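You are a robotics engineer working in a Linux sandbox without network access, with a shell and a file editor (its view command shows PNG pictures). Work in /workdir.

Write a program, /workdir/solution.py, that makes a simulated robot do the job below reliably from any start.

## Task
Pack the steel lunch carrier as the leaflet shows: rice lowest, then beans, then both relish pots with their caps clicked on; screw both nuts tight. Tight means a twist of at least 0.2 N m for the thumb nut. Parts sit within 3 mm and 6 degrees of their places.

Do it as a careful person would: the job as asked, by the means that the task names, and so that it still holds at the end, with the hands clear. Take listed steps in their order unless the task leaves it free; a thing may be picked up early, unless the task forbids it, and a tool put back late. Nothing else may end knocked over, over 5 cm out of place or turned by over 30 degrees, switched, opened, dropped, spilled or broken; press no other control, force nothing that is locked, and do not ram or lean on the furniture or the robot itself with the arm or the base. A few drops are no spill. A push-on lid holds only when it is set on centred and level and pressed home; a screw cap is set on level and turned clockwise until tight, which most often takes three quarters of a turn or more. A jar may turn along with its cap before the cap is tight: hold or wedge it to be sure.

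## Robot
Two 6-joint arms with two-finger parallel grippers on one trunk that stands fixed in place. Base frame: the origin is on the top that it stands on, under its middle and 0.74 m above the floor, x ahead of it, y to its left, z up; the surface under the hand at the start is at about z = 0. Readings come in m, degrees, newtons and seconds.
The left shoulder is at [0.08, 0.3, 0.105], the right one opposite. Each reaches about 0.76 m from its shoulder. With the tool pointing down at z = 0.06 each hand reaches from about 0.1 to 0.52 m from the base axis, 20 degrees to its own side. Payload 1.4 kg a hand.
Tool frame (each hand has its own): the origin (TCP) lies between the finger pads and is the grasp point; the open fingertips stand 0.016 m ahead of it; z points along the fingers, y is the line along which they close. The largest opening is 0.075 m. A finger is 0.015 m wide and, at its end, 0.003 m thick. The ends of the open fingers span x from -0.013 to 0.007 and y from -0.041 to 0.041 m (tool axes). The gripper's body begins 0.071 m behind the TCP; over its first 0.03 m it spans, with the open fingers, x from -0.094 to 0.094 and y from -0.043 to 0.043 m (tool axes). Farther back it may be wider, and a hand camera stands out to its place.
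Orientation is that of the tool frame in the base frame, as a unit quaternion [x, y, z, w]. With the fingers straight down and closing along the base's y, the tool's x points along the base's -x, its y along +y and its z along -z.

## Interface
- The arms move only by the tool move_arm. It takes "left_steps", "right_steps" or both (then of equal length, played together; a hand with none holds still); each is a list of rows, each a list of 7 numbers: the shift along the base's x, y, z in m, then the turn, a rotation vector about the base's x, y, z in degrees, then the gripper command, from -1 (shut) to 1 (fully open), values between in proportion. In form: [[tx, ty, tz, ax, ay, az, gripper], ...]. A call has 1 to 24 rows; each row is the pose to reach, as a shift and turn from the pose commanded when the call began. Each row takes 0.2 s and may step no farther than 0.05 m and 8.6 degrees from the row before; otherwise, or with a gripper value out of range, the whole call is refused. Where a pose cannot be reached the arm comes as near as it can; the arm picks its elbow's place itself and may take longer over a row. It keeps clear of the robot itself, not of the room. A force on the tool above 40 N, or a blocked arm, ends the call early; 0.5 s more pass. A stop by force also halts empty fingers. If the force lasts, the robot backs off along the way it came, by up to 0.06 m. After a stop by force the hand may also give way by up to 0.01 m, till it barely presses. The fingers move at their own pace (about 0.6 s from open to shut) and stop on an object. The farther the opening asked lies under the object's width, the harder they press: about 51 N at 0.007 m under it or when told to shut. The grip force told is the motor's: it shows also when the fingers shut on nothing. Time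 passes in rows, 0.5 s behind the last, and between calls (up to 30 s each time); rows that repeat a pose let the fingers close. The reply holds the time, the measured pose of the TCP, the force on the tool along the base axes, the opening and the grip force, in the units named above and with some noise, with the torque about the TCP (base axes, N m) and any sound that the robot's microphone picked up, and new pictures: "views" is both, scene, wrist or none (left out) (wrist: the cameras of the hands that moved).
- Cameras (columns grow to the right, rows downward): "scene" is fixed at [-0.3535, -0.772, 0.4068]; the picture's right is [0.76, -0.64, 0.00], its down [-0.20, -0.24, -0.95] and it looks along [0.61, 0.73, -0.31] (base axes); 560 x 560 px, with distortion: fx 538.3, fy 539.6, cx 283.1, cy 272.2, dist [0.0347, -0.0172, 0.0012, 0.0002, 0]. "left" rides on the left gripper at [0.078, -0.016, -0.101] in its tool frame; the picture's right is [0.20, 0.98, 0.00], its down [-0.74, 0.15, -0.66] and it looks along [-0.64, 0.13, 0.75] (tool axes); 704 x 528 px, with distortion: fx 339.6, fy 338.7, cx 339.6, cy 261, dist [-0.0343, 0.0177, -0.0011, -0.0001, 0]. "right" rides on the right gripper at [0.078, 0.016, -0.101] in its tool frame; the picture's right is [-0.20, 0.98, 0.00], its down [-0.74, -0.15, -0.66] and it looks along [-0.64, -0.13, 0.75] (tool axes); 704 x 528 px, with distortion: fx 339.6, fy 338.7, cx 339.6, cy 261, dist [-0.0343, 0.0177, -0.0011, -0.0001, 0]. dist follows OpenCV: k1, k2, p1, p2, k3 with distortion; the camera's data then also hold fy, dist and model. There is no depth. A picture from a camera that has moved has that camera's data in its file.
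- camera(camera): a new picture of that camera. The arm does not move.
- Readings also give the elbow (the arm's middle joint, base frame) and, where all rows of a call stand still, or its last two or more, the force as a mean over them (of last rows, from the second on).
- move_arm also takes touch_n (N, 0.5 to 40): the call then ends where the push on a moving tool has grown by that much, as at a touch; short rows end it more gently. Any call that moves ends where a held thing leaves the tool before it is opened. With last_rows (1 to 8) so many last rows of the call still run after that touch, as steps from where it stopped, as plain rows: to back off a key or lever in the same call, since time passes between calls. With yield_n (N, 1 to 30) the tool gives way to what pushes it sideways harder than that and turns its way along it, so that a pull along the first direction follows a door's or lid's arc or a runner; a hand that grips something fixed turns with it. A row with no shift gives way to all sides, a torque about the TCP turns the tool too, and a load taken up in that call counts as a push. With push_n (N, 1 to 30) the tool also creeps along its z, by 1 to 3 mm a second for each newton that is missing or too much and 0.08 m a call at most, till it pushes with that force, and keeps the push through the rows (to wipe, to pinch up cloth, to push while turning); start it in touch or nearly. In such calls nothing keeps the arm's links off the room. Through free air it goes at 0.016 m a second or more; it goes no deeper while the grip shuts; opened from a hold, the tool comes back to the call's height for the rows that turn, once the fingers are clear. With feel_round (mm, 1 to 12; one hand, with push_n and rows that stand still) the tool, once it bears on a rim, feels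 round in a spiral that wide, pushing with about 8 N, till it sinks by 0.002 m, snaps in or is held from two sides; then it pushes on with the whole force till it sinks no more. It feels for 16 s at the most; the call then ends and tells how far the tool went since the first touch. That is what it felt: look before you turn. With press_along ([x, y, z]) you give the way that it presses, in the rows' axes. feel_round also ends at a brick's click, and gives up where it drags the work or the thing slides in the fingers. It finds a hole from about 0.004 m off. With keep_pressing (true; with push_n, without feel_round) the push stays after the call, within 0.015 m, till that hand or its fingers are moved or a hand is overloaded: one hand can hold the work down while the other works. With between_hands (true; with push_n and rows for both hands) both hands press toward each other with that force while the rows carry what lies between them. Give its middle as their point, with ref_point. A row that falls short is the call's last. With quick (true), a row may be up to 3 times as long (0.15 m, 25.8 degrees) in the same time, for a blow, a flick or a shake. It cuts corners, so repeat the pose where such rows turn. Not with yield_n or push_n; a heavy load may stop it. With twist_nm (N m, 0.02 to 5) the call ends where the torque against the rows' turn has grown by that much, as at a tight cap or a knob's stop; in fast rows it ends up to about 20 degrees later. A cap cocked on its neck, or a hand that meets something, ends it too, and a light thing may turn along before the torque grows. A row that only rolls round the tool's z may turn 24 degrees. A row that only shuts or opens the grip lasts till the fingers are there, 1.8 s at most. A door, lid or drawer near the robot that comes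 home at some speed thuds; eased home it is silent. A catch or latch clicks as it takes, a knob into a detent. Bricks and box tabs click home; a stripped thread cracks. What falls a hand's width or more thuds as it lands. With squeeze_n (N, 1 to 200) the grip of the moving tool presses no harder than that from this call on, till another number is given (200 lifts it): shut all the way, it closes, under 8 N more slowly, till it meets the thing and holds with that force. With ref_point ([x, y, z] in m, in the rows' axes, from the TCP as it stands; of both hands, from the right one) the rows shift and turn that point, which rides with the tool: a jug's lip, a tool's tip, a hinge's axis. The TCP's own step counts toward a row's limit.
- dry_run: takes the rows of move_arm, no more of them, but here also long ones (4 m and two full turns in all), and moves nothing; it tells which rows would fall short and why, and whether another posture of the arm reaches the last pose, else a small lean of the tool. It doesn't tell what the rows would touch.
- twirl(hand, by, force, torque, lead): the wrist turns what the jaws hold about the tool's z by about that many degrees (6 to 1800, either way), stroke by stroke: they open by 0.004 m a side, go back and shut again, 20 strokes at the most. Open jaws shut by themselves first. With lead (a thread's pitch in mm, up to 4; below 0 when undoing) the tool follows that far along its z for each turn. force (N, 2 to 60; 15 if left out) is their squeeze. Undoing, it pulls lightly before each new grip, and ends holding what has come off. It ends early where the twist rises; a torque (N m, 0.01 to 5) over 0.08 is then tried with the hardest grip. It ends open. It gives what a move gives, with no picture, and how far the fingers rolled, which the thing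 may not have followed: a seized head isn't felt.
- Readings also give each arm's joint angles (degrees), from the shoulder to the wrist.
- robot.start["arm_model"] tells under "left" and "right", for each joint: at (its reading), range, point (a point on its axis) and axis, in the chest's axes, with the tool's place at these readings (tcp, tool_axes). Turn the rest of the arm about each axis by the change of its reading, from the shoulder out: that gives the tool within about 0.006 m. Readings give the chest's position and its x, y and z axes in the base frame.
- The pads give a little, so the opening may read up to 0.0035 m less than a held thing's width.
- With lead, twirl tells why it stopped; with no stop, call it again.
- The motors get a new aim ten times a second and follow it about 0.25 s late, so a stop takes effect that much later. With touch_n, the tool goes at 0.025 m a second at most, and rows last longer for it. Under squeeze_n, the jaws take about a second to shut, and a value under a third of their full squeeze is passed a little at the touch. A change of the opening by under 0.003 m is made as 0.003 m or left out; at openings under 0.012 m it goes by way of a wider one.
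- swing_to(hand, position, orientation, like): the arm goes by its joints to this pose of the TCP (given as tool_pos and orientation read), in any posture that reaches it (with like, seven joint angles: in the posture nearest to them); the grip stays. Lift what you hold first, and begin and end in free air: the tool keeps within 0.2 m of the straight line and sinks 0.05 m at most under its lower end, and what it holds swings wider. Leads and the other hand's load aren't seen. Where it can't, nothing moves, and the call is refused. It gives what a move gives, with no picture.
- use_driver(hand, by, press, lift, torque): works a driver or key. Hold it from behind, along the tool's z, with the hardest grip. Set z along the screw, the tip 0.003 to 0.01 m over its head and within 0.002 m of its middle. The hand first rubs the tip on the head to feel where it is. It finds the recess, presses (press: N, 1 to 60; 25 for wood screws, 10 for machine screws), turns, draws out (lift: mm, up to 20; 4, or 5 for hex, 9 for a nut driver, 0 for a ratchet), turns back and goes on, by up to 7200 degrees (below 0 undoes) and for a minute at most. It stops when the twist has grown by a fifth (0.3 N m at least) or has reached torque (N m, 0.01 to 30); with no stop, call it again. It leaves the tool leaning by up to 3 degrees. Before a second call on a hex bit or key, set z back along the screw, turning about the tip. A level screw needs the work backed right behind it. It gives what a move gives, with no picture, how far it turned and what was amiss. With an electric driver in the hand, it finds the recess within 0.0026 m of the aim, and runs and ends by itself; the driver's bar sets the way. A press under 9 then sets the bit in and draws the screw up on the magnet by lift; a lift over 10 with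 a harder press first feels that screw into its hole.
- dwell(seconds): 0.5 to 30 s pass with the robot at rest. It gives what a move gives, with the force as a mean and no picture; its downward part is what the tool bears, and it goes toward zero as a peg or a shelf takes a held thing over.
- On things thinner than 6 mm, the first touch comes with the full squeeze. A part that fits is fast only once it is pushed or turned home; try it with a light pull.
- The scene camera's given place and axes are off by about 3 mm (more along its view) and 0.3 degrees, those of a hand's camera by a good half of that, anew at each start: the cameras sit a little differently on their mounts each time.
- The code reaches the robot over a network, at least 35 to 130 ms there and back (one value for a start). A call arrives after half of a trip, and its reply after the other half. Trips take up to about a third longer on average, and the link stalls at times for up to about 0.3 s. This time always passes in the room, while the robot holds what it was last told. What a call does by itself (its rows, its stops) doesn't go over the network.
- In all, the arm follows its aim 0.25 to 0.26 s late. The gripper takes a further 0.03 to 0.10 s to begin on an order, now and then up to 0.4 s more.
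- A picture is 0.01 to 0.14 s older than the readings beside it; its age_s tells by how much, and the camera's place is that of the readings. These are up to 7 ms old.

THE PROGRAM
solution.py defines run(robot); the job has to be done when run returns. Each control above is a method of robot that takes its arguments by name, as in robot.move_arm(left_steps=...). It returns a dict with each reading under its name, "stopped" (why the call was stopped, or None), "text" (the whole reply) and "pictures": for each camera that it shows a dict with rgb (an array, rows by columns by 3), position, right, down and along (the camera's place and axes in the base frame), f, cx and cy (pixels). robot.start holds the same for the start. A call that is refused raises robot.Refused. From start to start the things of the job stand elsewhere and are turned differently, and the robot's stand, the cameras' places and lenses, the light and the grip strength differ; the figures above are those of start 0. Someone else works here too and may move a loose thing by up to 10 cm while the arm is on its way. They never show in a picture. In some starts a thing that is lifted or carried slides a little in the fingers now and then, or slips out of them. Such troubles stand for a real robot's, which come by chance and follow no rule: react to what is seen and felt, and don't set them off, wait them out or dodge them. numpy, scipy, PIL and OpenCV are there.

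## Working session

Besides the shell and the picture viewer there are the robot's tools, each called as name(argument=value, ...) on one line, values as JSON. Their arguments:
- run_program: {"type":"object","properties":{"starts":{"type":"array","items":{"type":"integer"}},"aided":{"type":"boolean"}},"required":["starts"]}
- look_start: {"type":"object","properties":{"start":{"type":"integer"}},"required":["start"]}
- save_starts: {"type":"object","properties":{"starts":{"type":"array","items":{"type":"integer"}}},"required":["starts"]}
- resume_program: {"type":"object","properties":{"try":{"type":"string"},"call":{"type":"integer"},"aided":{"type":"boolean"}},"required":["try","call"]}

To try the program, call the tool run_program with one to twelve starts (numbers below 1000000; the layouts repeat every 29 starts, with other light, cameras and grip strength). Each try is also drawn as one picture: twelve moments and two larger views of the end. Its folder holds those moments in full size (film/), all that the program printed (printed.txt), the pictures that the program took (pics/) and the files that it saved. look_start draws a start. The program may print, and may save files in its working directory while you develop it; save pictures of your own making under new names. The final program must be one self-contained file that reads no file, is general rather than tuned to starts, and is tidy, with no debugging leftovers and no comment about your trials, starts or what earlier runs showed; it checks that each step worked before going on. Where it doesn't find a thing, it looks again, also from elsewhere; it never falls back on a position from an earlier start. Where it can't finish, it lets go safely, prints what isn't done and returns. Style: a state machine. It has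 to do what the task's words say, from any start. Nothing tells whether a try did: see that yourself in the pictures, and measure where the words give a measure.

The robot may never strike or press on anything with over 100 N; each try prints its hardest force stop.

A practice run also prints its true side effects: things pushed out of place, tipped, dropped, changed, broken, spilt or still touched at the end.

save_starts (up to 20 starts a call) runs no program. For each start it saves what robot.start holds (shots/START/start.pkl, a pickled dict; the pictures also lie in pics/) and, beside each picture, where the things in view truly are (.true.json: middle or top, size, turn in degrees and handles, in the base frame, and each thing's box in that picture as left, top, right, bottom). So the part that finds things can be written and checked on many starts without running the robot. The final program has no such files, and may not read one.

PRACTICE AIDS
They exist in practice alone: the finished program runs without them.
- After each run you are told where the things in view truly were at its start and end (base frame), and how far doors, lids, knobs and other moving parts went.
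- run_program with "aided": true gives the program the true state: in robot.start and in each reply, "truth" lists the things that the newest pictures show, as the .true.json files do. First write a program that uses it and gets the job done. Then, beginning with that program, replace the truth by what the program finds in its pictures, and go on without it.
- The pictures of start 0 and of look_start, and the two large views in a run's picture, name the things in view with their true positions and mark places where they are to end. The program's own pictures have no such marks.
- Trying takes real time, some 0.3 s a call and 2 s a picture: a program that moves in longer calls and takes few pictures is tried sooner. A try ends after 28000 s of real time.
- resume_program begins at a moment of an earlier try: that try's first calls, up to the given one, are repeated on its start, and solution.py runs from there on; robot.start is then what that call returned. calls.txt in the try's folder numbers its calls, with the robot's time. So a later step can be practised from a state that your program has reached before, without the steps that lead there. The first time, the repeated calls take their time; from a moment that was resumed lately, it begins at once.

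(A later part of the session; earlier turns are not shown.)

run_program(starts=[139,140,141,142,143,144,145,146,147,148,149,150])

```text
start 139: the program ran to its end; ended at 1683 s after 890 calls; force stops 0; side effects: none; picture: runs/067_start139/film.png
truly, at the start (base frame, m): lunch carrier frame middle [0.218, -0.084, 0.084], turned -94.0 degrees; rice tin middle [0.205, 0.314, 0.031], turned 0.0 degrees; dished tin lid middle [0.363, 0.444, 0.015], turned 180.0 degrees; bean tin middle [0.205, 0.184, 0.031], turned 0.0 degrees; dished tin lid middle [0.363, 0.314, 0.015], turned 180.0 degrees; relish tin middle [0.205, 0.444, 0.031], turned 0.0 degrees; dished tin lid middle [0.363, 0.184, 0.015], turned 180.0 degrees; relish pot middle [0.16, -0.221, 0.02], turned 180.0 degrees; relish pot middle [0.16, -0.289, 0.02], turned 180.0 degrees; carrying bar middle [0.29, -0.266, 0.032], turned -90.0 degrees; red lunch spoon middle [0.32, -0.356, 0.078], turned -90.0 degrees; blue lunch fork middle [0.32, -0.406, 0.077], turned -90.0 degrees; relish pot cap middle [0.228, -0.221, 0.013], turned 180.0 degrees; thumb nut middle [0.16, -0.396, 0.016], turned 180.0 degrees; relish pot cap middle [0.228, -0.289, 0.013], turned 180.0 degrees; thumb nut middle [0.228, -0.396, 0.016], turned 180.0 degrees
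truly, at the end (base frame, m): lunch carrier frame middle [0.217, -0.084, 0.084], turned -95.0 degrees; rice tin middle [0.203, -0.082, 0.029], turned -95.0 degrees; dished tin lid middle [0.203, -0.081, 0.143], turned 86.0 degrees; bean tin middle [0.202, -0.082, 0.077], turned -95.0 degrees; dished tin lid middle [0.202, -0.081, 0.095], turned 132.0 degrees; relish tin middle [0.202, -0.082, 0.125], turned -94.0 degrees; dished tin lid middle [0.204, -0.081, 0.047], turned 173.0 degrees; carrying bar middle [0.203, -0.083, 0.173], turned -95.0 degrees; red lunch spoon middle [0.277, -0.058, 0.076], turned 86.0 degrees; blue lunch fork middle [0.272, -0.118, 0.075], turned 85.0 degrees; thumb nut middle [0.198, -0.146, 0.164], turned -42.0 degrees; thumb nut middle [0.208, -0.019, 0.164], turned -5.0 degrees; large green board middle [0.275, 0.314, 0.004], turned -90.0 degrees; small green board middle [0.245, -0.311, 0.019], turned -90.0 degrees; green checked napkin middle [0.552, 0.398, 0.02], its own corners [[0.562, 0.414, 0.001], [0.458, 0.465, 0.001], [0.479, 0.312, 0.001], [0.632, 0.33, 0.011]], 27% lying open; lunch carrier leaflet middle [0.535, -0.076, 0.133], turned -90.0 degrees
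left thumb nut: the thumb nut has slid in the fingers
The lunch carrier is packed.

start 140: the program ran to its end; ended at 1633 s after 911 calls; force stops 0; side effects: none; picture: runs/067_start140/film.png
truly, at the start (base frame, m): lunch carrier frame middle [0.246, -0.073, 0.084], turned -92.0 degrees; rice tin middle [0.205, 0.314, 0.031], turned 0.0 degrees; dished tin lid middle [0.363, 0.444, 0.015], turned 180.0 degrees; bean tin middle [0.205, 0.184, 0.031], turned 0.0 degrees; dished tin lid middle [0.363, 0.314, 0.015], turned 180.0 degrees; relish tin middle [0.205, 0.444, 0.031], turned 0.0 degrees; dished tin lid middle [0.363, 0.184, 0.015], turned 180.0 degrees; relish pot middle [0.16, -0.221, 0.02], turned 180.0 degrees; relish pot middle [0.16, -0.289, 0.02], turned 180.0 degrees; carrying bar middle [0.29, -0.266, 0.032], turned -90.0 degrees; red lunch spoon middle [0.32, -0.356, 0.078], turned -90.0 degrees; blue lunch fork middle [0.32, -0.406, 0.077], turned -90.0 degrees; relish pot cap middle [0.228, -0.221, 0.013], turned 180.0 degrees; thumb nut middle [0.16, -0.396, 0.016], turned 180.0 degrees; relish pot cap middle [0.228, -0.289, 0.013], turned 180.0 degrees; thumb nut middle [0.228, -0.396, 0.016], turned 180.0 degrees
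truly, at the end (base frame, m): lunch carrier frame middle [0.246, -0.073, 0.084], turned -93.0 degrees; rice tin middle [0.231, -0.072, 0.029], turned -93.0 degrees; dished tin lid middle [0.232, -0.072, 0.143], turned 87.0 degrees; bean tin middle [0.231, -0.072, 0.077], turned -93.0 degrees; dished tin lid middle [0.232, -0.072, 0.095], turned 134.0 degrees; relish tin middle [0.232, -0.072, 0.125], turned -93.0 degrees; dished tin lid middle [0.232, -0.072, 0.047], turned 176.0 degrees; carrying bar middle [0.232, -0.072, 0.173], turned -93.0 degrees; red lunch spoon middle [0.305, -0.046, 0.076], turned 88.0 degrees; blue lunch fork middle [0.301, -0.106, 0.075], turned 88.0 degrees; thumb nut middle [0.228, -0.136, 0.164], turned -147.0 degrees; thumb nut middle [0.234, -0.008, 0.164], turned -14.0 degrees; large green board middle [0.275, 0.314, 0.004], turned -90.0 degrees; small green board middle [0.245, -0.311, 0.019], turned -90.0 degrees; green checked napkin middle [0.552, 0.398, 0.02], its own corners [[0.562, 0.414, 0.001], [0.458, 0.465, 0.001], [0.479, 0.312, 0.001], [0.632, 0.33, 0.011]], 27% lying open; lunch carrier leaflet middle [0.535, -0.076, 0.133], turned -90.0 degrees
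bean tin: the bean tin is not where it was
right thumb nut: the thumb nut has slid in the fingers
The lunch carrier is packed.

start 141: the program ran to its end; ended at 1778 s after 910 calls; force stops 0; side effects: none; picture: runs/067_start141/film.png
truly, at the start (base frame, m): lunch carrier frame middle [0.243, -0.082, 0.084], turned -97.0 degrees; rice tin middle [0.205, 0.314, 0.031], turned 0.0 degrees; dished tin lid middle [0.363, 0.444, 0.015], turned 180.0 degrees; bean tin middle [0.205, 0.184, 0.031], turned 0.0 degrees; dished tin lid middle [0.363, 0.314, 0.015], turned 180.0 degrees; relish tin middle [0.205, 0.444, 0.031], turned 0.0 degrees; dished tin lid middle [0.363, 0.184, 0.015], turned 180.0 degrees; relish pot middle [0.16, -0.299, 0.02], turned -177.0 degrees; carrying bar middle [0.288, -0.269, 0.032], turned -87.0 degrees; red lunch spoon middle [0.323, -0.357, 0.078], turned -87.0 degrees; blue lunch fork middle [0.325, -0.407, 0.077], turned -87.0 degrees; thumb nut middle [0.165, -0.405, 0.016], turned -177.0 degrees; relish pot cap middle [0.227, -0.295, 0.013], turned -177.0 degrees; thumb nut middle [0.233, -0.402, 0.016], turned -177.0 degrees; large green board middle [0.275, 0.314, 0.004], turned -90.0 degrees; small green board middle [0.246, -0.316, 0.019], turned -87.0 degrees
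truly, at the end (base frame, m): lunch carrier frame middle [0.243, -0.081, 0.084], turned -97.0 degrees; rice tin middle [0.229, -0.079, 0.029], turned -97.0 degrees; dished tin lid middle [0.229, -0.078, 0.143], turned 91.0 degrees; bean tin middle [0.228, -0.079, 0.077], turned -97.0 degrees; dished tin lid middle [0.228, -0.078, 0.095], turned 139.0 degrees; relish tin middle [0.229, -0.079, 0.125], turned -97.0 degrees; dished tin lid middle [0.229, -0.079, 0.047], turned 171.0 degrees; carrying bar middle [0.229, -0.079, 0.173], turned -97.0 degrees; red lunch spoon middle [0.303, -0.059, 0.076], turned 84.0 degrees; blue lunch fork middle [0.296, -0.118, 0.075], turned 83.0 degrees; thumb nut middle [0.22, -0.143, 0.164], turned -171.0 degrees; thumb nut middle [0.236, -0.016, 0.164], turned -9.0 degrees; large green board middle [0.275, 0.314, 0.004], turned -90.0 degrees; small green board middle [0.246, -0.316, 0.019], turned -87.0 degrees; green checked napkin middle [0.552, 0.398, 0.02], its own corners [[0.562, 0.414, 0.001], [0.458, 0.465, 0.001], [0.479, 0.312, 0.001], [0.632, 0.33, 0.011]], 27% lying open; lunch carrier leaflet middle [0.52, -0.107, 0.133], turned -95.0 degrees
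bean tin: the bean tin is not in the fingers
cap of the right relish pot: the cap has slid in the fingers
cap of the right relish pot: the cap has slid in the fingers
right thumb nut: the thumb nut has slid in the fingers
The lunch carrier is packed.

start 142: the program ran to its end; ended at 1706 s after 931 calls; force stops 0; side effects: none; picture: runs/067_start142/film.png
truly, at the start (base frame, m): lunch carrier frame middle [0.224, -0.082, 0.084], turned -84.0 degrees; rice tin middle [0.205, 0.314, 0.031], turned 0.0 degrees; dished tin lid middle [0.363, 0.444, 0.015], turned 180.0 degrees; bean tin middle [0.205, 0.184, 0.031], turned 0.0 degrees; dished tin lid middle [0.363, 0.314, 0.015], turned 180.0 degrees; relish tin middle [0.205, 0.444, 0.031], turned 0.0 degrees; dished tin lid middle [0.363, 0.184, 0.015], turned 180.0 degrees; relish pot middle [0.166, -0.235, 0.02], turned 178.0 degrees; relish pot middle [0.164, -0.303, 0.02], turned 178.0 degrees; carrying bar middle [0.295, -0.284, 0.032], turned -92.0 degrees; red lunch spoon middle [0.322, -0.375, 0.078], turned -92.0 degrees; blue lunch fork middle [0.321, -0.425, 0.077], turned -92.0 degrees; relish pot cap middle [0.234, -0.237, 0.013], turned 178.0 degrees; thumb nut middle [0.161, -0.41, 0.016], turned 178.0 degrees; relish pot cap middle [0.232, -0.305, 0.013], turned 178.0 degrees; thumb nut middle [0.229, -0.412, 0.016], turned 178.0 degrees
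truly, at the end (base frame, m): lunch carrier frame middle [0.223, -0.082, 0.084], turned -84.0 degrees; rice tin middle [0.208, -0.084, 0.029], turned -84.0 degrees; dished tin lid middle [0.21, -0.084, 0.143], turned 78.0 degrees; bean tin middle [0.209, -0.083, 0.077], turned -84.0 degrees; dished tin lid middle [0.209, -0.083, 0.095], turned 149.0 degrees; relish tin middle [0.209, -0.084, 0.125], turned -84.0 degrees; dished tin lid middle [0.209, -0.083, 0.047], turned -177.0 degrees; carrying bar middle [0.209, -0.082, 0.173], turned -84.0 degrees; red lunch spoon middle [0.277, -0.046, 0.076], turned 97.0 degrees; blue lunch fork middle [0.284, -0.105, 0.075], turned 96.0 degrees; thumb nut middle [0.202, -0.019, 0.164], turned -86.0 degrees; thumb nut middle [0.215, -0.147, 0.164], turned -80.0 degrees; large green board middle [0.275, 0.314, 0.004], turned -90.0 degrees; small green board middle [0.249, -0.328, 0.019], turned -92.0 degrees; green checked napkin middle [0.552, 0.398, 0.02], its own corners [[0.562, 0.414, 0.001], [0.458, 0.465, 0.001], [0.479, 0.312, 0.001], [0.632, 0.33, 0.011]], 27% lying open; lunch carrier leaflet middle [0.539, -0.107, 0.133], turned -91.0 degrees
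cap of the right relish pot: the cap has slid in the fingers
lid of the relish tin: the lid is not in the fingers
left thumb nut: the hand has no room to turn the nut
The lunch carrier is packed.

start 143: the program ran to its end; ended at 1654 s after 865 calls; force stops 0; side effects: none; picture: runs/067_start143/film.png
truly, at the start (base frame, m): lunch carrier frame middle [0.244, -0.073, 0.084], turned -90.0 degrees; rice tin middle [0.205, 0.314, 0.031], turned 0.0 degrees; dished tin lid middle [0.363, 0.444, 0.015], turned 180.0 degrees; bean tin middle [0.205, 0.184, 0.031], turned 0.0 degrees; dished tin lid middle [0.363, 0.314, 0.015], turned 180.0 degrees; relish tin middle [0.205, 0.444, 0.031], turned 0.0 degrees; dished tin lid middle [0.363, 0.184, 0.015], turned 180.0 degrees; relish pot middle [0.161, -0.246, 0.02], turned -175.0 degrees; relish pot middle [0.167, -0.313, 0.02], turned -175.0 degrees; carrying bar middle [0.295, -0.278, 0.032], turned -85.0 degrees; red lunch spoon middle [0.333, -0.365, 0.078], turned -85.0 degrees; blue lunch fork middle [0.337, -0.415, 0.077], turned -85.0 degrees; relish pot cap middle [0.229, -0.239, 0.013], turned -175.0 degrees; thumb nut middle [0.177, -0.42, 0.016], turned -175.0 degrees; relish pot cap middle [0.235, -0.307, 0.013], turned -175.0 degrees; thumb nut middle [0.245, -0.414, 0.016], turned -175.0 degrees
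truly, at the end (base frame, m): lunch carrier frame middle [0.244, -0.073, 0.084], turned -90.0 degrees; rice tin middle [0.229, -0.072, 0.029], turned -90.0 degrees; dished tin lid middle [0.231, -0.072, 0.143], turned 91.0 degrees; bean tin middle [0.229, -0.073, 0.077], turned -91.0 degrees; dished tin lid middle [0.229, -0.073, 0.095], turned 146.0 degrees; relish tin middle [0.23, -0.072, 0.125], turned -90.0 degrees; dished tin lid middle [0.229, -0.073, 0.047], turned -174.0 degrees; carrying bar middle [0.23, -0.073, 0.173], turned 90.0 degrees; red lunch spoon middle [0.301, -0.042, 0.076], turned 90.0 degrees; blue lunch fork middle [0.301, -0.103, 0.075], turned 89.0 degrees; thumb nut middle [0.229, -0.136, 0.164], turned -40.0 degrees; thumb nut middle [0.229, -0.008, 0.164], turned -7.0 degrees; large green board middle [0.275, 0.314, 0.004], turned -90.0 degrees; small green board middle [0.254, -0.327, 0.019], turned -85.0 degrees; green checked napkin middle [0.552, 0.398, 0.02], its own corners [[0.562, 0.414, 0.001], [0.458, 0.465, 0.001], [0.479, 0.312, 0.001], [0.632, 0.33, 0.011]], 27% lying open; lunch carrier leaflet middle [0.534, -0.11, 0.133], turned -92.0 degrees
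right thumb nut: the thumb nut has slid in the fingers
fork: the fork does not go in
The lunch carrier is packed.

start 144: the program ran to its end; ended at 1615 s after 889 calls; force stops 0; side effects: none; picture: runs/067_start144/film.png
truly, at the start (base frame, m): lunch carrier frame middle [0.214, -0.084, 0.084], turned -89.0 degrees; rice tin middle [0.205, 0.314, 0.031], turned 0.0 degrees; dished tin lid middle [0.363, 0.444, 0.015], turned 180.0 degrees; bean tin middle [0.205, 0.184, 0.031], turned 0.0 degrees; dished tin lid middle [0.363, 0.314, 0.015], turned 180.0 degrees; relish tin middle [0.205, 0.444, 0.031], turned 0.0 degrees; dished tin lid middle [0.363, 0.184, 0.015], turned 180.0 degrees; relish pot middle [0.168, -0.308, 0.02], turned 177.0 degrees; carrying bar middle [0.299, -0.293, 0.032], turned -93.0 degrees; red lunch spoon middle [0.324, -0.385, 0.078], turned -93.0 degrees; blue lunch fork middle [0.321, -0.435, 0.077], turned -93.0 degrees; relish pot cap middle [0.24, -0.244, 0.013], turned 177.0 degrees; thumb nut middle [0.161, -0.415, 0.016], turned 177.0 degrees; relish pot cap middle [0.236, -0.312, 0.013], turned 177.0 degrees; thumb nut middle [0.229, -0.419, 0.016], turned 177.0 degrees; large green board middle [0.275, 0.314, 0.004], turned -90.0 degrees
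truly, at the end (base frame, m): lunch carrier frame middle [0.214, -0.084, 0.084], turned -89.0 degrees; rice tin middle [0.2, -0.083, 0.029], turned -89.0 degrees; dished tin lid middle [0.201, -0.084, 0.143], turned 84.0 degrees; bean tin middle [0.199, -0.084, 0.077], turned -89.0 degrees; dished tin lid middle [0.2, -0.084, 0.095], turned 139.0 degrees; relish tin middle [0.2, -0.084, 0.125], turned -89.0 degrees; dished tin lid middle [0.201, -0.083, 0.047], turned 180.0 degrees; carrying bar middle [0.2, -0.083, 0.173], turned -89.0 degrees; red lunch spoon middle [0.271, -0.053, 0.076], turned 91.0 degrees; blue lunch fork middle [0.272, -0.113, 0.075], turned 90.0 degrees; thumb nut middle [0.199, -0.02, 0.164], turned -85.0 degrees; thumb nut middle [0.2, -0.148, 0.164], turned -52.0 degrees; large green board middle [0.275, 0.314, 0.004], turned -90.0 degrees; small green board middle [0.251, -0.335, 0.019], turned -93.0 degrees; green checked napkin middle [0.552, 0.398, 0.02], its own corners [[0.562, 0.414, 0.001], [0.458, 0.465, 0.001], [0.479, 0.312, 0.001], [0.632, 0.33, 0.011]], 27% lying open; lunch carrier leaflet middle [0.543, -0.086, 0.133], turned -90.0 degrees
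The lunch carrier is packed.

start 145: the program ran to its end; ended at 1806 s after 945 calls; force stops 0; side effects: none; picture: runs/067_start145/film.png
truly, at the start (base frame, m): lunch carrier frame middle [0.213, -0.079, 0.084], turned -82.0 degrees; rice tin middle [0.205, 0.314, 0.031], turned 0.0 degrees; dished tin lid middle [0.363, 0.444, 0.015], turned 180.0 degrees; bean tin middle [0.205, 0.184, 0.031], turned 0.0 degrees; dished tin lid middle [0.363, 0.314, 0.015], turned 180.0 degrees; relish tin middle [0.205, 0.444, 0.031], turned 0.0 degrees; dished tin lid middle [0.363, 0.184, 0.015], turned 180.0 degrees; relish pot middle [0.154, -0.249, 0.02], turned -178.0 degrees; relish pot middle [0.156, -0.317, 0.02], turned -178.0 degrees; carrying bar middle [0.286, -0.29, 0.032], turned -88.0 degrees; red lunch spoon middle [0.318, -0.379, 0.078], turned -88.0 degrees; blue lunch fork middle [0.32, -0.429, 0.077], turned -88.0 degrees; relish pot cap middle [0.222, -0.247, 0.013], turned -178.0 degrees; thumb nut middle [0.16, -0.424, 0.016], turned -178.0 degrees; relish pot cap middle [0.224, -0.315, 0.013], turned -178.0 degrees; thumb nut middle [0.228, -0.422, 0.016], turned -178.0 degrees
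truly, at the end (base frame, m): lunch carrier frame middle [0.213, -0.079, 0.084], turned -82.0 degrees; rice tin middle [0.199, -0.081, 0.029], turned -82.0 degrees; dished tin lid middle [0.2, -0.081, 0.143], turned 91.0 degrees; bean tin middle [0.199, -0.08, 0.077], turned -82.0 degrees; dished tin lid middle [0.198, -0.08, 0.095], turned 145.0 degrees; relish tin middle [0.199, -0.081, 0.125], turned -82.0 degrees; dished tin lid middle [0.198, -0.08, 0.047], turned -174.0 degrees; carrying bar middle [0.2, -0.081, 0.173], turned 98.0 degrees; red lunch spoon middle [0.265, -0.041, 0.076], turned 98.0 degrees; blue lunch fork middle [0.274, -0.101, 0.075], turned 97.0 degrees; thumb nut middle [0.207, -0.144, 0.164], turned -51.0 degrees; thumb nut middle [0.19, -0.017, 0.164], turned -8.0 degrees; large green board middle [0.275, 0.314, 0.004], turned -90.0 degrees; small green board middle [0.242, -0.337, 0.019], turned -88.0 degrees; green checked napkin middle [0.552, 0.398, 0.02], its own corners [[0.562, 0.414, 0.001], [0.458, 0.465, 0.001], [0.479, 0.312, 0.001], [0.632, 0.33, 0.011]], 27% lying open; lunch carrier leaflet middle [0.535, -0.076, 0.133], turned -90.0 degrees
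fork: the fork does not go in
The lunch carrier is packed.

start 146: the program ran to its end; ended at 1697 s after 892 calls; force stops 0; side effects: none; picture: runs/067_start146/film.png
truly, at the start (base frame, m): lunch carrier frame middle [0.233, -0.073, 0.084], turned -89.0 degrees; rice tin middle [0.205, 0.314, 0.031], turned 0.0 degrees; dished tin lid middle [0.363, 0.444, 0.015], turned 180.0 degrees; bean tin middle [0.205, 0.184, 0.031], turned 0.0 degrees; dished tin lid middle [0.363, 0.314, 0.015], turned 180.0 degrees; relish tin middle [0.205, 0.444, 0.031], turned 0.0 degrees; dished tin lid middle [0.363, 0.184, 0.015], turned 180.0 degrees; relish pot middle [0.16, -0.289, 0.02], turned 180.0 degrees; carrying bar middle [0.29, -0.266, 0.032], turned -90.0 degrees; red lunch spoon middle [0.32, -0.356, 0.078], turned -90.0 degrees; blue lunch fork middle [0.32, -0.406, 0.077], turned -90.0 degrees; thumb nut middle [0.16, -0.396, 0.016], turned 180.0 degrees; relish pot cap middle [0.228, -0.289, 0.013], turned 180.0 degrees; thumb nut middle [0.228, -0.396, 0.016], turned 180.0 degrees; large green board middle [0.275, 0.314, 0.004], turned -90.0 degrees; small green board middle [0.245, -0.311, 0.019], turned -90.0 degrees
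truly, at the end (base frame, m): lunch carrier frame middle [0.233, -0.073, 0.084], turned -89.0 degrees; rice tin middle [0.219, -0.074, 0.029], turned -88.0 degrees; dished tin lid middle [0.219, -0.073, 0.143], turned 100.0 degrees; bean tin middle [0.218, -0.073, 0.077], turned -89.0 degrees; dished tin lid middle [0.219, -0.073, 0.095], turned 148.0 degrees; relish tin middle [0.219, -0.073, 0.125], turned -89.0 degrees; dished tin lid middle [0.219, -0.073, 0.047], turned -174.0 degrees; carrying bar middle [0.219, -0.073, 0.173], turned -88.0 degrees; red lunch spoon middle [0.289, -0.041, 0.076], turned 92.0 degrees; blue lunch fork middle [0.292, -0.101, 0.075], turned 91.0 degrees; thumb nut middle [0.22, -0.137, 0.164], turned 20.0 degrees; thumb nut middle [0.217, -0.009, 0.164], turned -4.0 degrees; large green board middle [0.275, 0.314, 0.004], turned -90.0 degrees; small green board middle [0.245, -0.311, 0.019], turned -90.0 degrees; lunch carrier leaflet middle [0.51, -0.113, 0.133], turned -92.0 degrees; green checked napkin middle [0.552, 0.398, 0.02], its own corners [[0.562, 0.414, 0.001], [0.458, 0.465, 0.001], [0.479, 0.312, 0.001], [0.632, 0.33, 0.011]], 27% lying open
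cap of the left relish pot: the cap is not where it was
right thumb nut: the thumb nut has slid in the fingers
The lunch carrier is packed.

start 147: the program ran to its end; ended at 1494 s after 792 calls; force stops 0; side effects: none; picture: runs/067_start147/film.png
truly, at the start (base frame, m): lunch carrier frame middle [0.215, -0.077, 0.084], turned -98.0 degrees; rice tin middle [0.205, 0.314, 0.031], turned 0.0 degrees; dished tin lid middle [0.363, 0.444, 0.015], turned 180.0 degrees; bean tin middle [0.205, 0.184, 0.031], turned 0.0 degrees; dished tin lid middle [0.363, 0.314, 0.015], turned 180.0 degrees; relish tin middle [0.205, 0.444, 0.031], turned 0.0 degrees; dished tin lid middle [0.363, 0.184, 0.015], turned 180.0 degrees; relish pot middle [0.16, -0.221, 0.02], turned 180.0 degrees; relish pot middle [0.16, -0.289, 0.02], turned 180.0 degrees; carrying bar middle [0.29, -0.266, 0.032], turned -90.0 degrees; red lunch spoon middle [0.32, -0.356, 0.078], turned -90.0 degrees; blue lunch fork middle [0.32, -0.406, 0.077], turned -90.0 degrees; relish pot cap middle [0.228, -0.221, 0.013], turned 180.0 degrees; thumb nut middle [0.16, -0.396, 0.016], turned 180.0 degrees; relish pot cap middle [0.228, -0.289, 0.013], turned 180.0 degrees; thumb nut middle [0.228, -0.396, 0.016], turned 180.0 degrees
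truly, at the end (base frame, m): lunch carrier frame middle [0.22, -0.076, 0.084], turned -108.0 degrees; rice tin middle [0.206, -0.071, 0.029], turned -108.0 degrees; dished tin lid middle [0.207, -0.071, 0.144], turned 77.0 degrees; bean tin middle [0.206, -0.071, 0.077], turned -108.0 degrees; dished tin lid middle [0.207, -0.071, 0.096], turned 125.0 degrees; relish tin middle [0.206, -0.072, 0.125], turned -108.0 degrees; dished tin lid middle [0.206, -0.07, 0.048], turned 168.0 degrees; carrying bar middle [0.207, -0.072, 0.174], turned -108.0 degrees; red lunch spoon middle [0.32, -0.356, 0.078], turned -90.0 degrees; blue lunch fork middle [0.32, -0.406, 0.077], turned -90.0 degrees; thumb nut middle [0.186, -0.132, 0.164], turned -74.0 degrees; thumb nut middle [0.226, -0.01, 0.165], turned -63.0 degrees; large green board middle [0.275, 0.314, 0.004], turned -90.0 degrees; small green board middle [0.245, -0.311, 0.019], turned -90.0 degrees; green checked napkin middle [0.552, 0.398, 0.02], its own corners [[0.562, 0.414, 0.001], [0.458, 0.465, 0.001], [0.479, 0.312, 0.001], [0.632, 0.33, 0.011]], 27% lying open; lunch carrier leaflet middle [0.535, -0.076, 0.133], turned -90.0 degrees
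lid of the bean tin: the lid is not where it was
tightening of the right thumb nut: the thumb nut is not in the fingers
tightening of the right thumb nut: the right arm cannot reach there
tightening of the right thumb nut: the thumb nut was not found
Not done: tightening of the right thumb nut, tightening of the left thumb nut, second tightening of the right thumb nut, second tightening of the left thumb nut, spoon, fork

start 148: the program ran to its end; ended at 1624 s after 886 calls; force stops 0; side effects: none; picture: runs/067_start148/film.png
truly, at the start (base frame, m): lunch carrier frame middle [0.196, -0.071, 0.084], turned -105.0 degrees; rice tin middle [0.205, 0.314, 0.031], turned 0.0 degrees; dished tin lid middle [0.363, 0.444, 0.015], turned 180.0 degrees; bean tin middle [0.205, 0.184, 0.031], turned 0.0 degrees; dished tin lid middle [0.363, 0.314, 0.015], turned 180.0 degrees; relish tin middle [0.205, 0.444, 0.031], turned 0.0 degrees; dished tin lid middle [0.363, 0.184, 0.015], turned 180.0 degrees; relish pot middle [0.163, -0.226, 0.02], turned 179.0 degrees; relish pot middle [0.162, -0.294, 0.02], turned 179.0 degrees; carrying bar middle [0.292, -0.273, 0.032], turned -91.0 degrees; red lunch spoon middle [0.321, -0.363, 0.078], turned -91.0 degrees; blue lunch fork middle [0.321, -0.413, 0.077], turned -91.0 degrees; relish pot cap middle [0.231, -0.227, 0.013], turned 179.0 degrees; thumb nut middle [0.161, -0.401, 0.016], turned 179.0 degrees; relish pot cap middle [0.23, -0.295, 0.013], turned 179.0 degrees; thumb nut middle [0.229, -0.402, 0.016], turned 179.0 degrees
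truly, at the end (base frame, m): lunch carrier frame middle [0.199, -0.075, 0.084], turned -112.0 degrees; rice tin middle [0.186, -0.07, 0.029], turned -112.0 degrees; dished tin lid middle [0.187, -0.07, 0.143], turned 76.0 degrees; bean tin middle [0.186, -0.071, 0.077], turned -112.0 degrees; dished tin lid middle [0.186, -0.07, 0.095], turned 123.0 degrees; relish tin middle [0.187, -0.069, 0.125], turned -112.0 degrees; dished tin lid middle [0.186, -0.07, 0.047], turned 162.0 degrees; carrying bar middle [0.186, -0.071, 0.173], turned -112.0 degrees; red lunch spoon middle [0.263, -0.069, 0.076], turned 69.0 degrees; blue lunch fork middle [0.242, -0.124, 0.075], turned 68.0 degrees; thumb nut middle [0.21, -0.011, 0.164], turned -76.0 degrees; thumb nut middle [0.162, -0.129, 0.164], turned -94.0 degrees; large green board middle [0.275, 0.314, 0.004], turned -90.0 degrees; small green board middle [0.247, -0.317, 0.019], turned -91.0 degrees; green checked napkin middle [0.552, 0.398, 0.02], its own corners [[0.562, 0.414, 0.001], [0.458, 0.465, 0.001], [0.479, 0.312, 0.001], [0.632, 0.33, 0.011]], 27% lying open; lunch carrier leaflet middle [0.514, -0.105, 0.133], turned -88.0 degrees
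The lunch carrier is packed.

start 149: the program ran to its end; ended at 1591 s after 852 calls; force stops 0; side effects: none; picture: runs/067_start149/film.png
truly, at the start (base frame, m): lunch carrier frame middle [0.197, -0.078, 0.084], turned -88.0 degrees; rice tin middle [0.205, 0.314, 0.031], turned 0.0 degrees; dished tin lid middle [0.363, 0.444, 0.015], turned 180.0 degrees; bean tin middle [0.205, 0.184, 0.031], turned 0.0 degrees; dished tin lid middle [0.363, 0.314, 0.015], turned 180.0 degrees; relish tin middle [0.205, 0.444, 0.031], turned 0.0 degrees; dished tin lid middle [0.363, 0.184, 0.015], turned 180.0 degrees; relish pot middle [0.16, -0.289, 0.02], turned 180.0 degrees; carrying bar middle [0.29, -0.266, 0.032], turned -90.0 degrees; red lunch spoon middle [0.32, -0.356, 0.078], turned -90.0 degrees; blue lunch fork middle [0.32, -0.406, 0.077], turned -90.0 degrees; thumb nut middle [0.16, -0.396, 0.016], turned 180.0 degrees; relish pot cap middle [0.228, -0.289, 0.013], turned 180.0 degrees; thumb nut middle [0.228, -0.396, 0.016], turned 180.0 degrees; large green board middle [0.275, 0.314, 0.004], turned -90.0 degrees; small green board middle [0.245, -0.311, 0.019], turned -90.0 degrees
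truly, at the end (base frame, m): lunch carrier frame middle [0.197, -0.078, 0.084], turned -89.0 degrees; rice tin middle [0.182, -0.078, 0.029], turned -88.0 degrees; dished tin lid middle [0.184, -0.078, 0.143], turned 99.0 degrees; bean tin middle [0.182, -0.077, 0.077], turned -89.0 degrees; dished tin lid middle [0.183, -0.078, 0.095], turned 139.0 degrees; relish tin middle [0.183, -0.078, 0.125], turned -89.0 degrees; dished tin lid middle [0.183, -0.079, 0.047], turned -179.0 degrees; carrying bar middle [0.183, -0.079, 0.173], turned -89.0 degrees; thumb nut middle [0.18, -0.014, 0.164], turned -93.0 degrees; thumb nut middle [0.184, -0.142, 0.164], turned -65.0 degrees; large green board middle [0.275, 0.314, 0.004], turned -90.0 degrees; small green board middle [0.245, -0.311, 0.019], turned -90.0 degrees; green checked napkin middle [0.552, 0.398, 0.02], its own corners [[0.562, 0.414, 0.001], [0.458, 0.465, 0.001], [0.479, 0.312, 0.001], [0.632, 0.33, 0.011]], 27% lying open; lunch carrier leaflet middle [0.512, -0.105, 0.133], turned -91.0 degrees
The lunch carrier is packed.

start 150: the program ran to its end; ended at 1757 s after 959 calls; force stops 0; side effects: none; picture: runs/067_start150/film.png
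truly, at the start (base frame, m): lunch carrier frame middle [0.252, -0.082, 0.084], turned -94.0 degrees; rice tin middle [0.205, 0.314, 0.031], turned 0.0 degrees; dished tin lid middle [0.363, 0.444, 0.015], turned 180.0 degrees; bean tin middle [0.205, 0.184, 0.031], turned 0.0 degrees; dished tin lid middle [0.363, 0.314, 0.015], turned 180.0 degrees; relish tin middle [0.205, 0.444, 0.031], turned 0.0 degrees; dished tin lid middle [0.363, 0.184, 0.015], turned 180.0 degrees; relish pot middle [0.16, -0.289, 0.02], turned 180.0 degrees; carrying bar middle [0.29, -0.266, 0.032], turned -90.0 degrees; red lunch spoon middle [0.32, -0.356, 0.078], turned -90.0 degrees; blue lunch fork middle [0.32, -0.406, 0.077], turned -90.0 degrees; thumb nut middle [0.16, -0.396, 0.016], turned 180.0 degrees; relish pot cap middle [0.228, -0.289, 0.013], turned 180.0 degrees; thumb nut middle [0.228, -0.396, 0.016], turned 180.0 degrees; large green board middle [0.275, 0.314, 0.004], turned -90.0 degrees; small green board middle [0.245, -0.311, 0.019], turned -90.0 degrees
truly, at the end (base frame, m): lunch carrier frame middle [0.251, -0.082, 0.084], turned -94.0 degrees; rice tin middle [0.237, -0.08, 0.029], turned -94.0 degrees; dished tin lid middle [0.237, -0.079, 0.143], turned 86.0 degrees; bean tin middle [0.236, -0.08, 0.077], turned -94.0 degrees; dished tin lid middle [0.236, -0.081, 0.095], turned 141.0 degrees; relish tin middle [0.237, -0.08, 0.125], turned -95.0 degrees; dished tin lid middle [0.238, -0.079, 0.047], turned -178.0 degrees; carrying bar middle [0.238, -0.08, 0.173], turned 86.0 degrees; red lunch spoon middle [0.31, -0.056, 0.076], turned 87.0 degrees; blue lunch fork middle [0.306, -0.116, 0.075], turned 85.0 degrees; thumb nut middle [0.232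, -0.144, 0.164], turned -29.0 degrees; thumb nut middle [0.242, -0.017, 0.164], turned -5.0 degrees; large green board middle [0.275, 0.314, 0.004], turned -90.0 degrees; small green board middle [0.245, -0.311, 0.019], turned -90.0 degrees; green checked napkin middle [0.552, 0.398, 0.02], its own corners [[0.562, 0.414, 0.001], [0.458, 0.465, 0.001], [0.479, 0.312, 0.001], [0.632, 0.33, 0.011]], 27% lying open; lunch carrier leaflet middle [0.525, -0.11, 0.133], turned -92.0 degrees
left relish pot: the relish pot is not where it was
carrying bar: the carrying bar is not in the fingers
fork: the fork does not go in
fork: the fork does not go in
The lunch carrier is packed.
```

View /workdir/runs/067_start147/film.png

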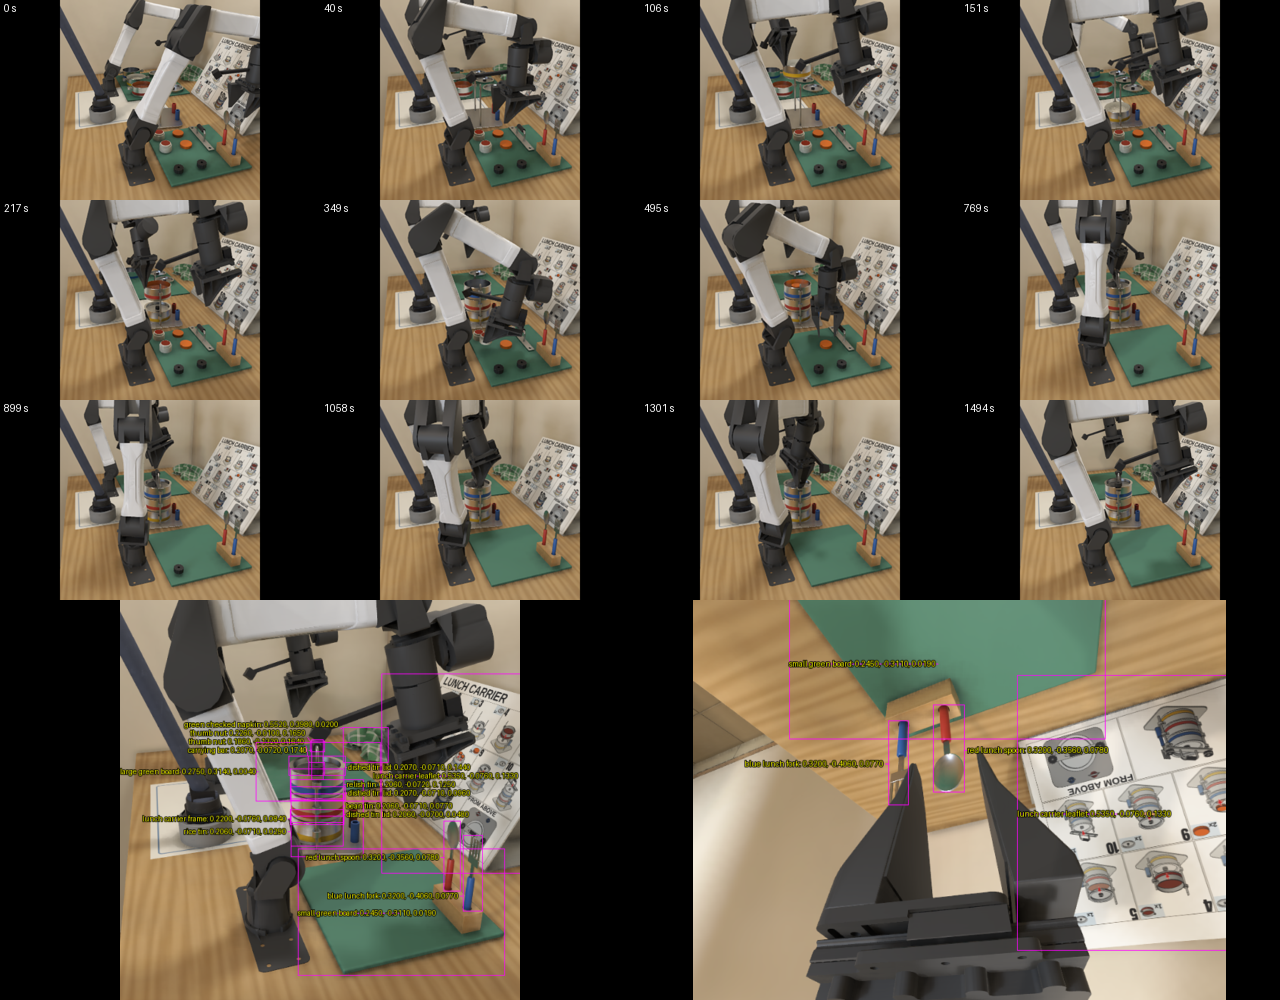

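```bash
cd /workdir; ls runs/067_start147 | head; cat runs/067_start147/printed.txt; tail -150 runs/067_start147/calls.txt | cut -c1-220; cat dev/lastpics.sh
```

```text
calls.txt
film
film.png
pics
printed.txt
solution.py
lid of the bean tin: the lid is not where it was
tightening of the right thumb nut: the thumb nut is not in the fingers
tightening of the right thumb nut: the right arm cannot reach there
tightening of the right thumb nut: the thumb nut was not found
Not done: tightening of the right thumb nut, tightening of the left thumb nut, second tightening of the right thumb nut, second tightening of the left thumb nut, spoon, fork
643 1254.0 s move_arm
644 1255.4 s move_arm
645 1256.8 s move_arm
646 1258.2 s move_arm
647 1259.7 s move_arm
648 1261.1 s move_arm
649 1262.5 s move_arm
650 1263.8 s move_arm
651 1265.3 s move_arm
652 1266.7 s move_arm
653 1268.1 s move_arm
654 1269.5 s move_arm
655 1270.9 s move_arm
656 1272.3 s move_arm
657 1273.8 s move_arm
658 1275.2 s move_arm
659 1276.5 s move_arm
660 1278.0 s move_arm
661 1279.4 s move_arm
662 1280.8 s move_arm
663 1282.2 s move_arm
664 1283.6 s move_arm
665 1285.0 s move_arm
666 1286.4 s move_arm
667 1287.8 s move_arm
668 1289.2 s move_arm
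669 1290.7 s move_arm
670 1292.0 s move_arm
671 1293.2 s move_arm
672 1298.7 s move_arm
673 1299.5 s move_arm
674 1300.7 s move_arm
675 1302.1 s move_arm
676 1303.5 s move_arm
677 1304.9 s move_arm
678 1306.3 s move_arm
679 1307.7 s move_arm
680 1309.1 s move_arm
681 1310.5 s move_arm
682 1311.9 s move_arm
683 1313.3 s move_arm
684 1314.8 s move_arm
685 1316.2 s move_arm
686 1317.6 s move_arm
687 1319.0 s move_arm
688 1320.4 s move_arm
689 1321.8 s move_arm
690 1323.2 s move_arm
691 1324.7 s move_arm
692 1326.1 s move_arm
693 1327.5 s move_arm
694 1328.9 s move_arm
695 1330.3 s move_arm
696 1332.2 s move_arm
697 1334.0 s move_arm
698 1335.8 s move_arm
699 1337.2 s move_arm
700 1338.6 s move_arm
701 1340.4 s move_arm
702 1341.8 s move_arm
703 1343.6 s move_arm
704 1345.0 s move_arm
705 1346.8 s move_arm
706 1348.3 s move_arm
707 1349.7 s move_arm
708 1350.9 s move_arm
709 1356.3 s move_arm
710 1357.1 s move_arm
711 1358.3 s move_arm
712 1359.7 s move_arm
713 1361.5 s move_arm
714 1363.3 s move_arm
715 1365.2 s move_arm
716 1367.0 s move_arm
717 1368.8 s move_arm
718 1370.6 s move_arm
719 1372.4 s move_arm
720 1374.2 s move_arm
721 1376.0 s move_arm
722 1377.8 s move_arm
723 1379.7 s move_arm
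724 1381.5 s move_arm
725 1383.3 s move_arm
726 1384.7 s move_arm
727 1386.5 s move_arm
728 1387.9 s move_arm
729 1389.7 s move_arm
730 1391.1 s move_arm
731 1392.9 s move_arm
732 1394.4 s move_arm
733 1395.8 s move_arm
734 1397.3 s move_arm
735 1398.7 s move_arm
736 1400.1 s move_arm
737 1401.5 s move_arm
738 1402.9 s move_arm
739 1404.7 s move_arm
740 1406.1 s move_arm
741 1407.9 s move_arm
742 1409.3 s move_arm
743 1410.7 s move_arm
744 1412.1 s move_arm
745 1413.1 s move_arm
746 1418.5 s move_arm
747 1419.3 s move_arm
748 1420.6 s move_arm
749 1422.1 s move_arm
750 1423.9 s move_arm
751 1425.7 s move_arm
752 1427.5 s move_arm
753 1428.6 s move_arm
754 1429.8 s move_arm
755 1431.2 s move_arm
756 1432.9 s move_arm
757 1434.0 s dwell
758 1434.1 s camera
759 1438.9 s move_arm
760 1440.0 s dwell
761 1440.1 s camera
762 1441.5 s move_arm
763 1442.7 s dwell
764 1442.7 s camera
765 1445.4 s move_arm
766 1446.5 s dwell
767 1446.6 s camera
768 1451.1 s move_arm
769 1452.2 s dwell
770 1452.3 s camera
771 1456.6 s move_arm
772 1457.7 s dwell
773 1457.8 s camera
774 1463.7 s move_arm
775 1464.7 s dwell
776 1464.8 s camera
777 1469.5 s move_arm
778 1470.5 s dwell
779 1470.6 s camera
780 1474.5 s move_arm
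781 1475.6 s dwell
782 1475.7 s camera
783 1479.1 s move_arm
784 1480.2 s dwell
785 1480.3 s camera
786 1484.8 s move_arm
787 1485.9 s dwell
788 1486.0 s camera
789 1490.0 s move_arm
790 1491.1 s dwell
791 1491.2 s camera
792 1493.8 s move_arm
#!/bin/bash
# lastpics.sh run side first count : numerically sorted pictures
ls /workdir/runs/$1*/pics/*_$2.png | awk -F/ '{split($NF,a,"_"); print a[1]+0, $0}' | sort -n | awk '{print $2}' | tail -n +$3 | head -$4
```

```bash
cd /workdir/dev; wc -l src/*; grep -n "^def \|^class \|    def " src/i_packer.py
```

```text
   198 src/a_geometry.py
   237 src/b_shapes.py
   257 src/c_vision.py
   308 src/d_arm.py
   114 src/e_survey.py
   113 src/f_world.py
   125 src/g_grips.py
   223 src/h_hands.py
   519 src/i_packer.py
  2094 total
6:class Step:
26:def leaflet():
28:    def tin(part, level):
33:    def lid(step):
51:class Packer(Hands):
59:    def __init__(self, robot):
66:    def run(self, state):
75:    def recover(self, trouble, state):
102:    def base(self):
106:    def seat(self):
110:    def goal(self, height=0.0):
115:    def misses(self, height):
119:    def standoff(self):
123:    def near_seat(self, *but):
127:    def at_seat(self, thing, within=12):
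130:    def sits(self, thing):
135:    def check_hold(self):
143:    def rest(self, arm):
146:    def see_packed(self):
170:    def survey_all(self):
180:    def next_step(self):
192:    def start_over(self):
204:    def choose(self):
225:    def pick(self):
242:    def put_aside(self):
246:    def stand_up(self):
252:    def put_back(self):
265:    def carry(self):
283:    def line_up(self):
302:    def lower(self):
324:    def feel_in(self):
335:    def rise(self):
343:    def back_off(self):
348:    def press_cap(self):
360:    def release(self):
366:    def inspect(self):
390:    def grasp_nut(self):
406:    def stroke(self, axis, first, last, pace, **options):
415:    def grip_anew(self, axis, yaw, squeeze):
420:    def run_nut_down(self):
447:    def tighten_nut(self):
471:    def seek(self):
487:    def look_round(self):
491:    def seek_stray(self):
495:    def seek_carrier(self):
503:    def give_up(self):
512:    def finish(self):
516:    def report(self):
```

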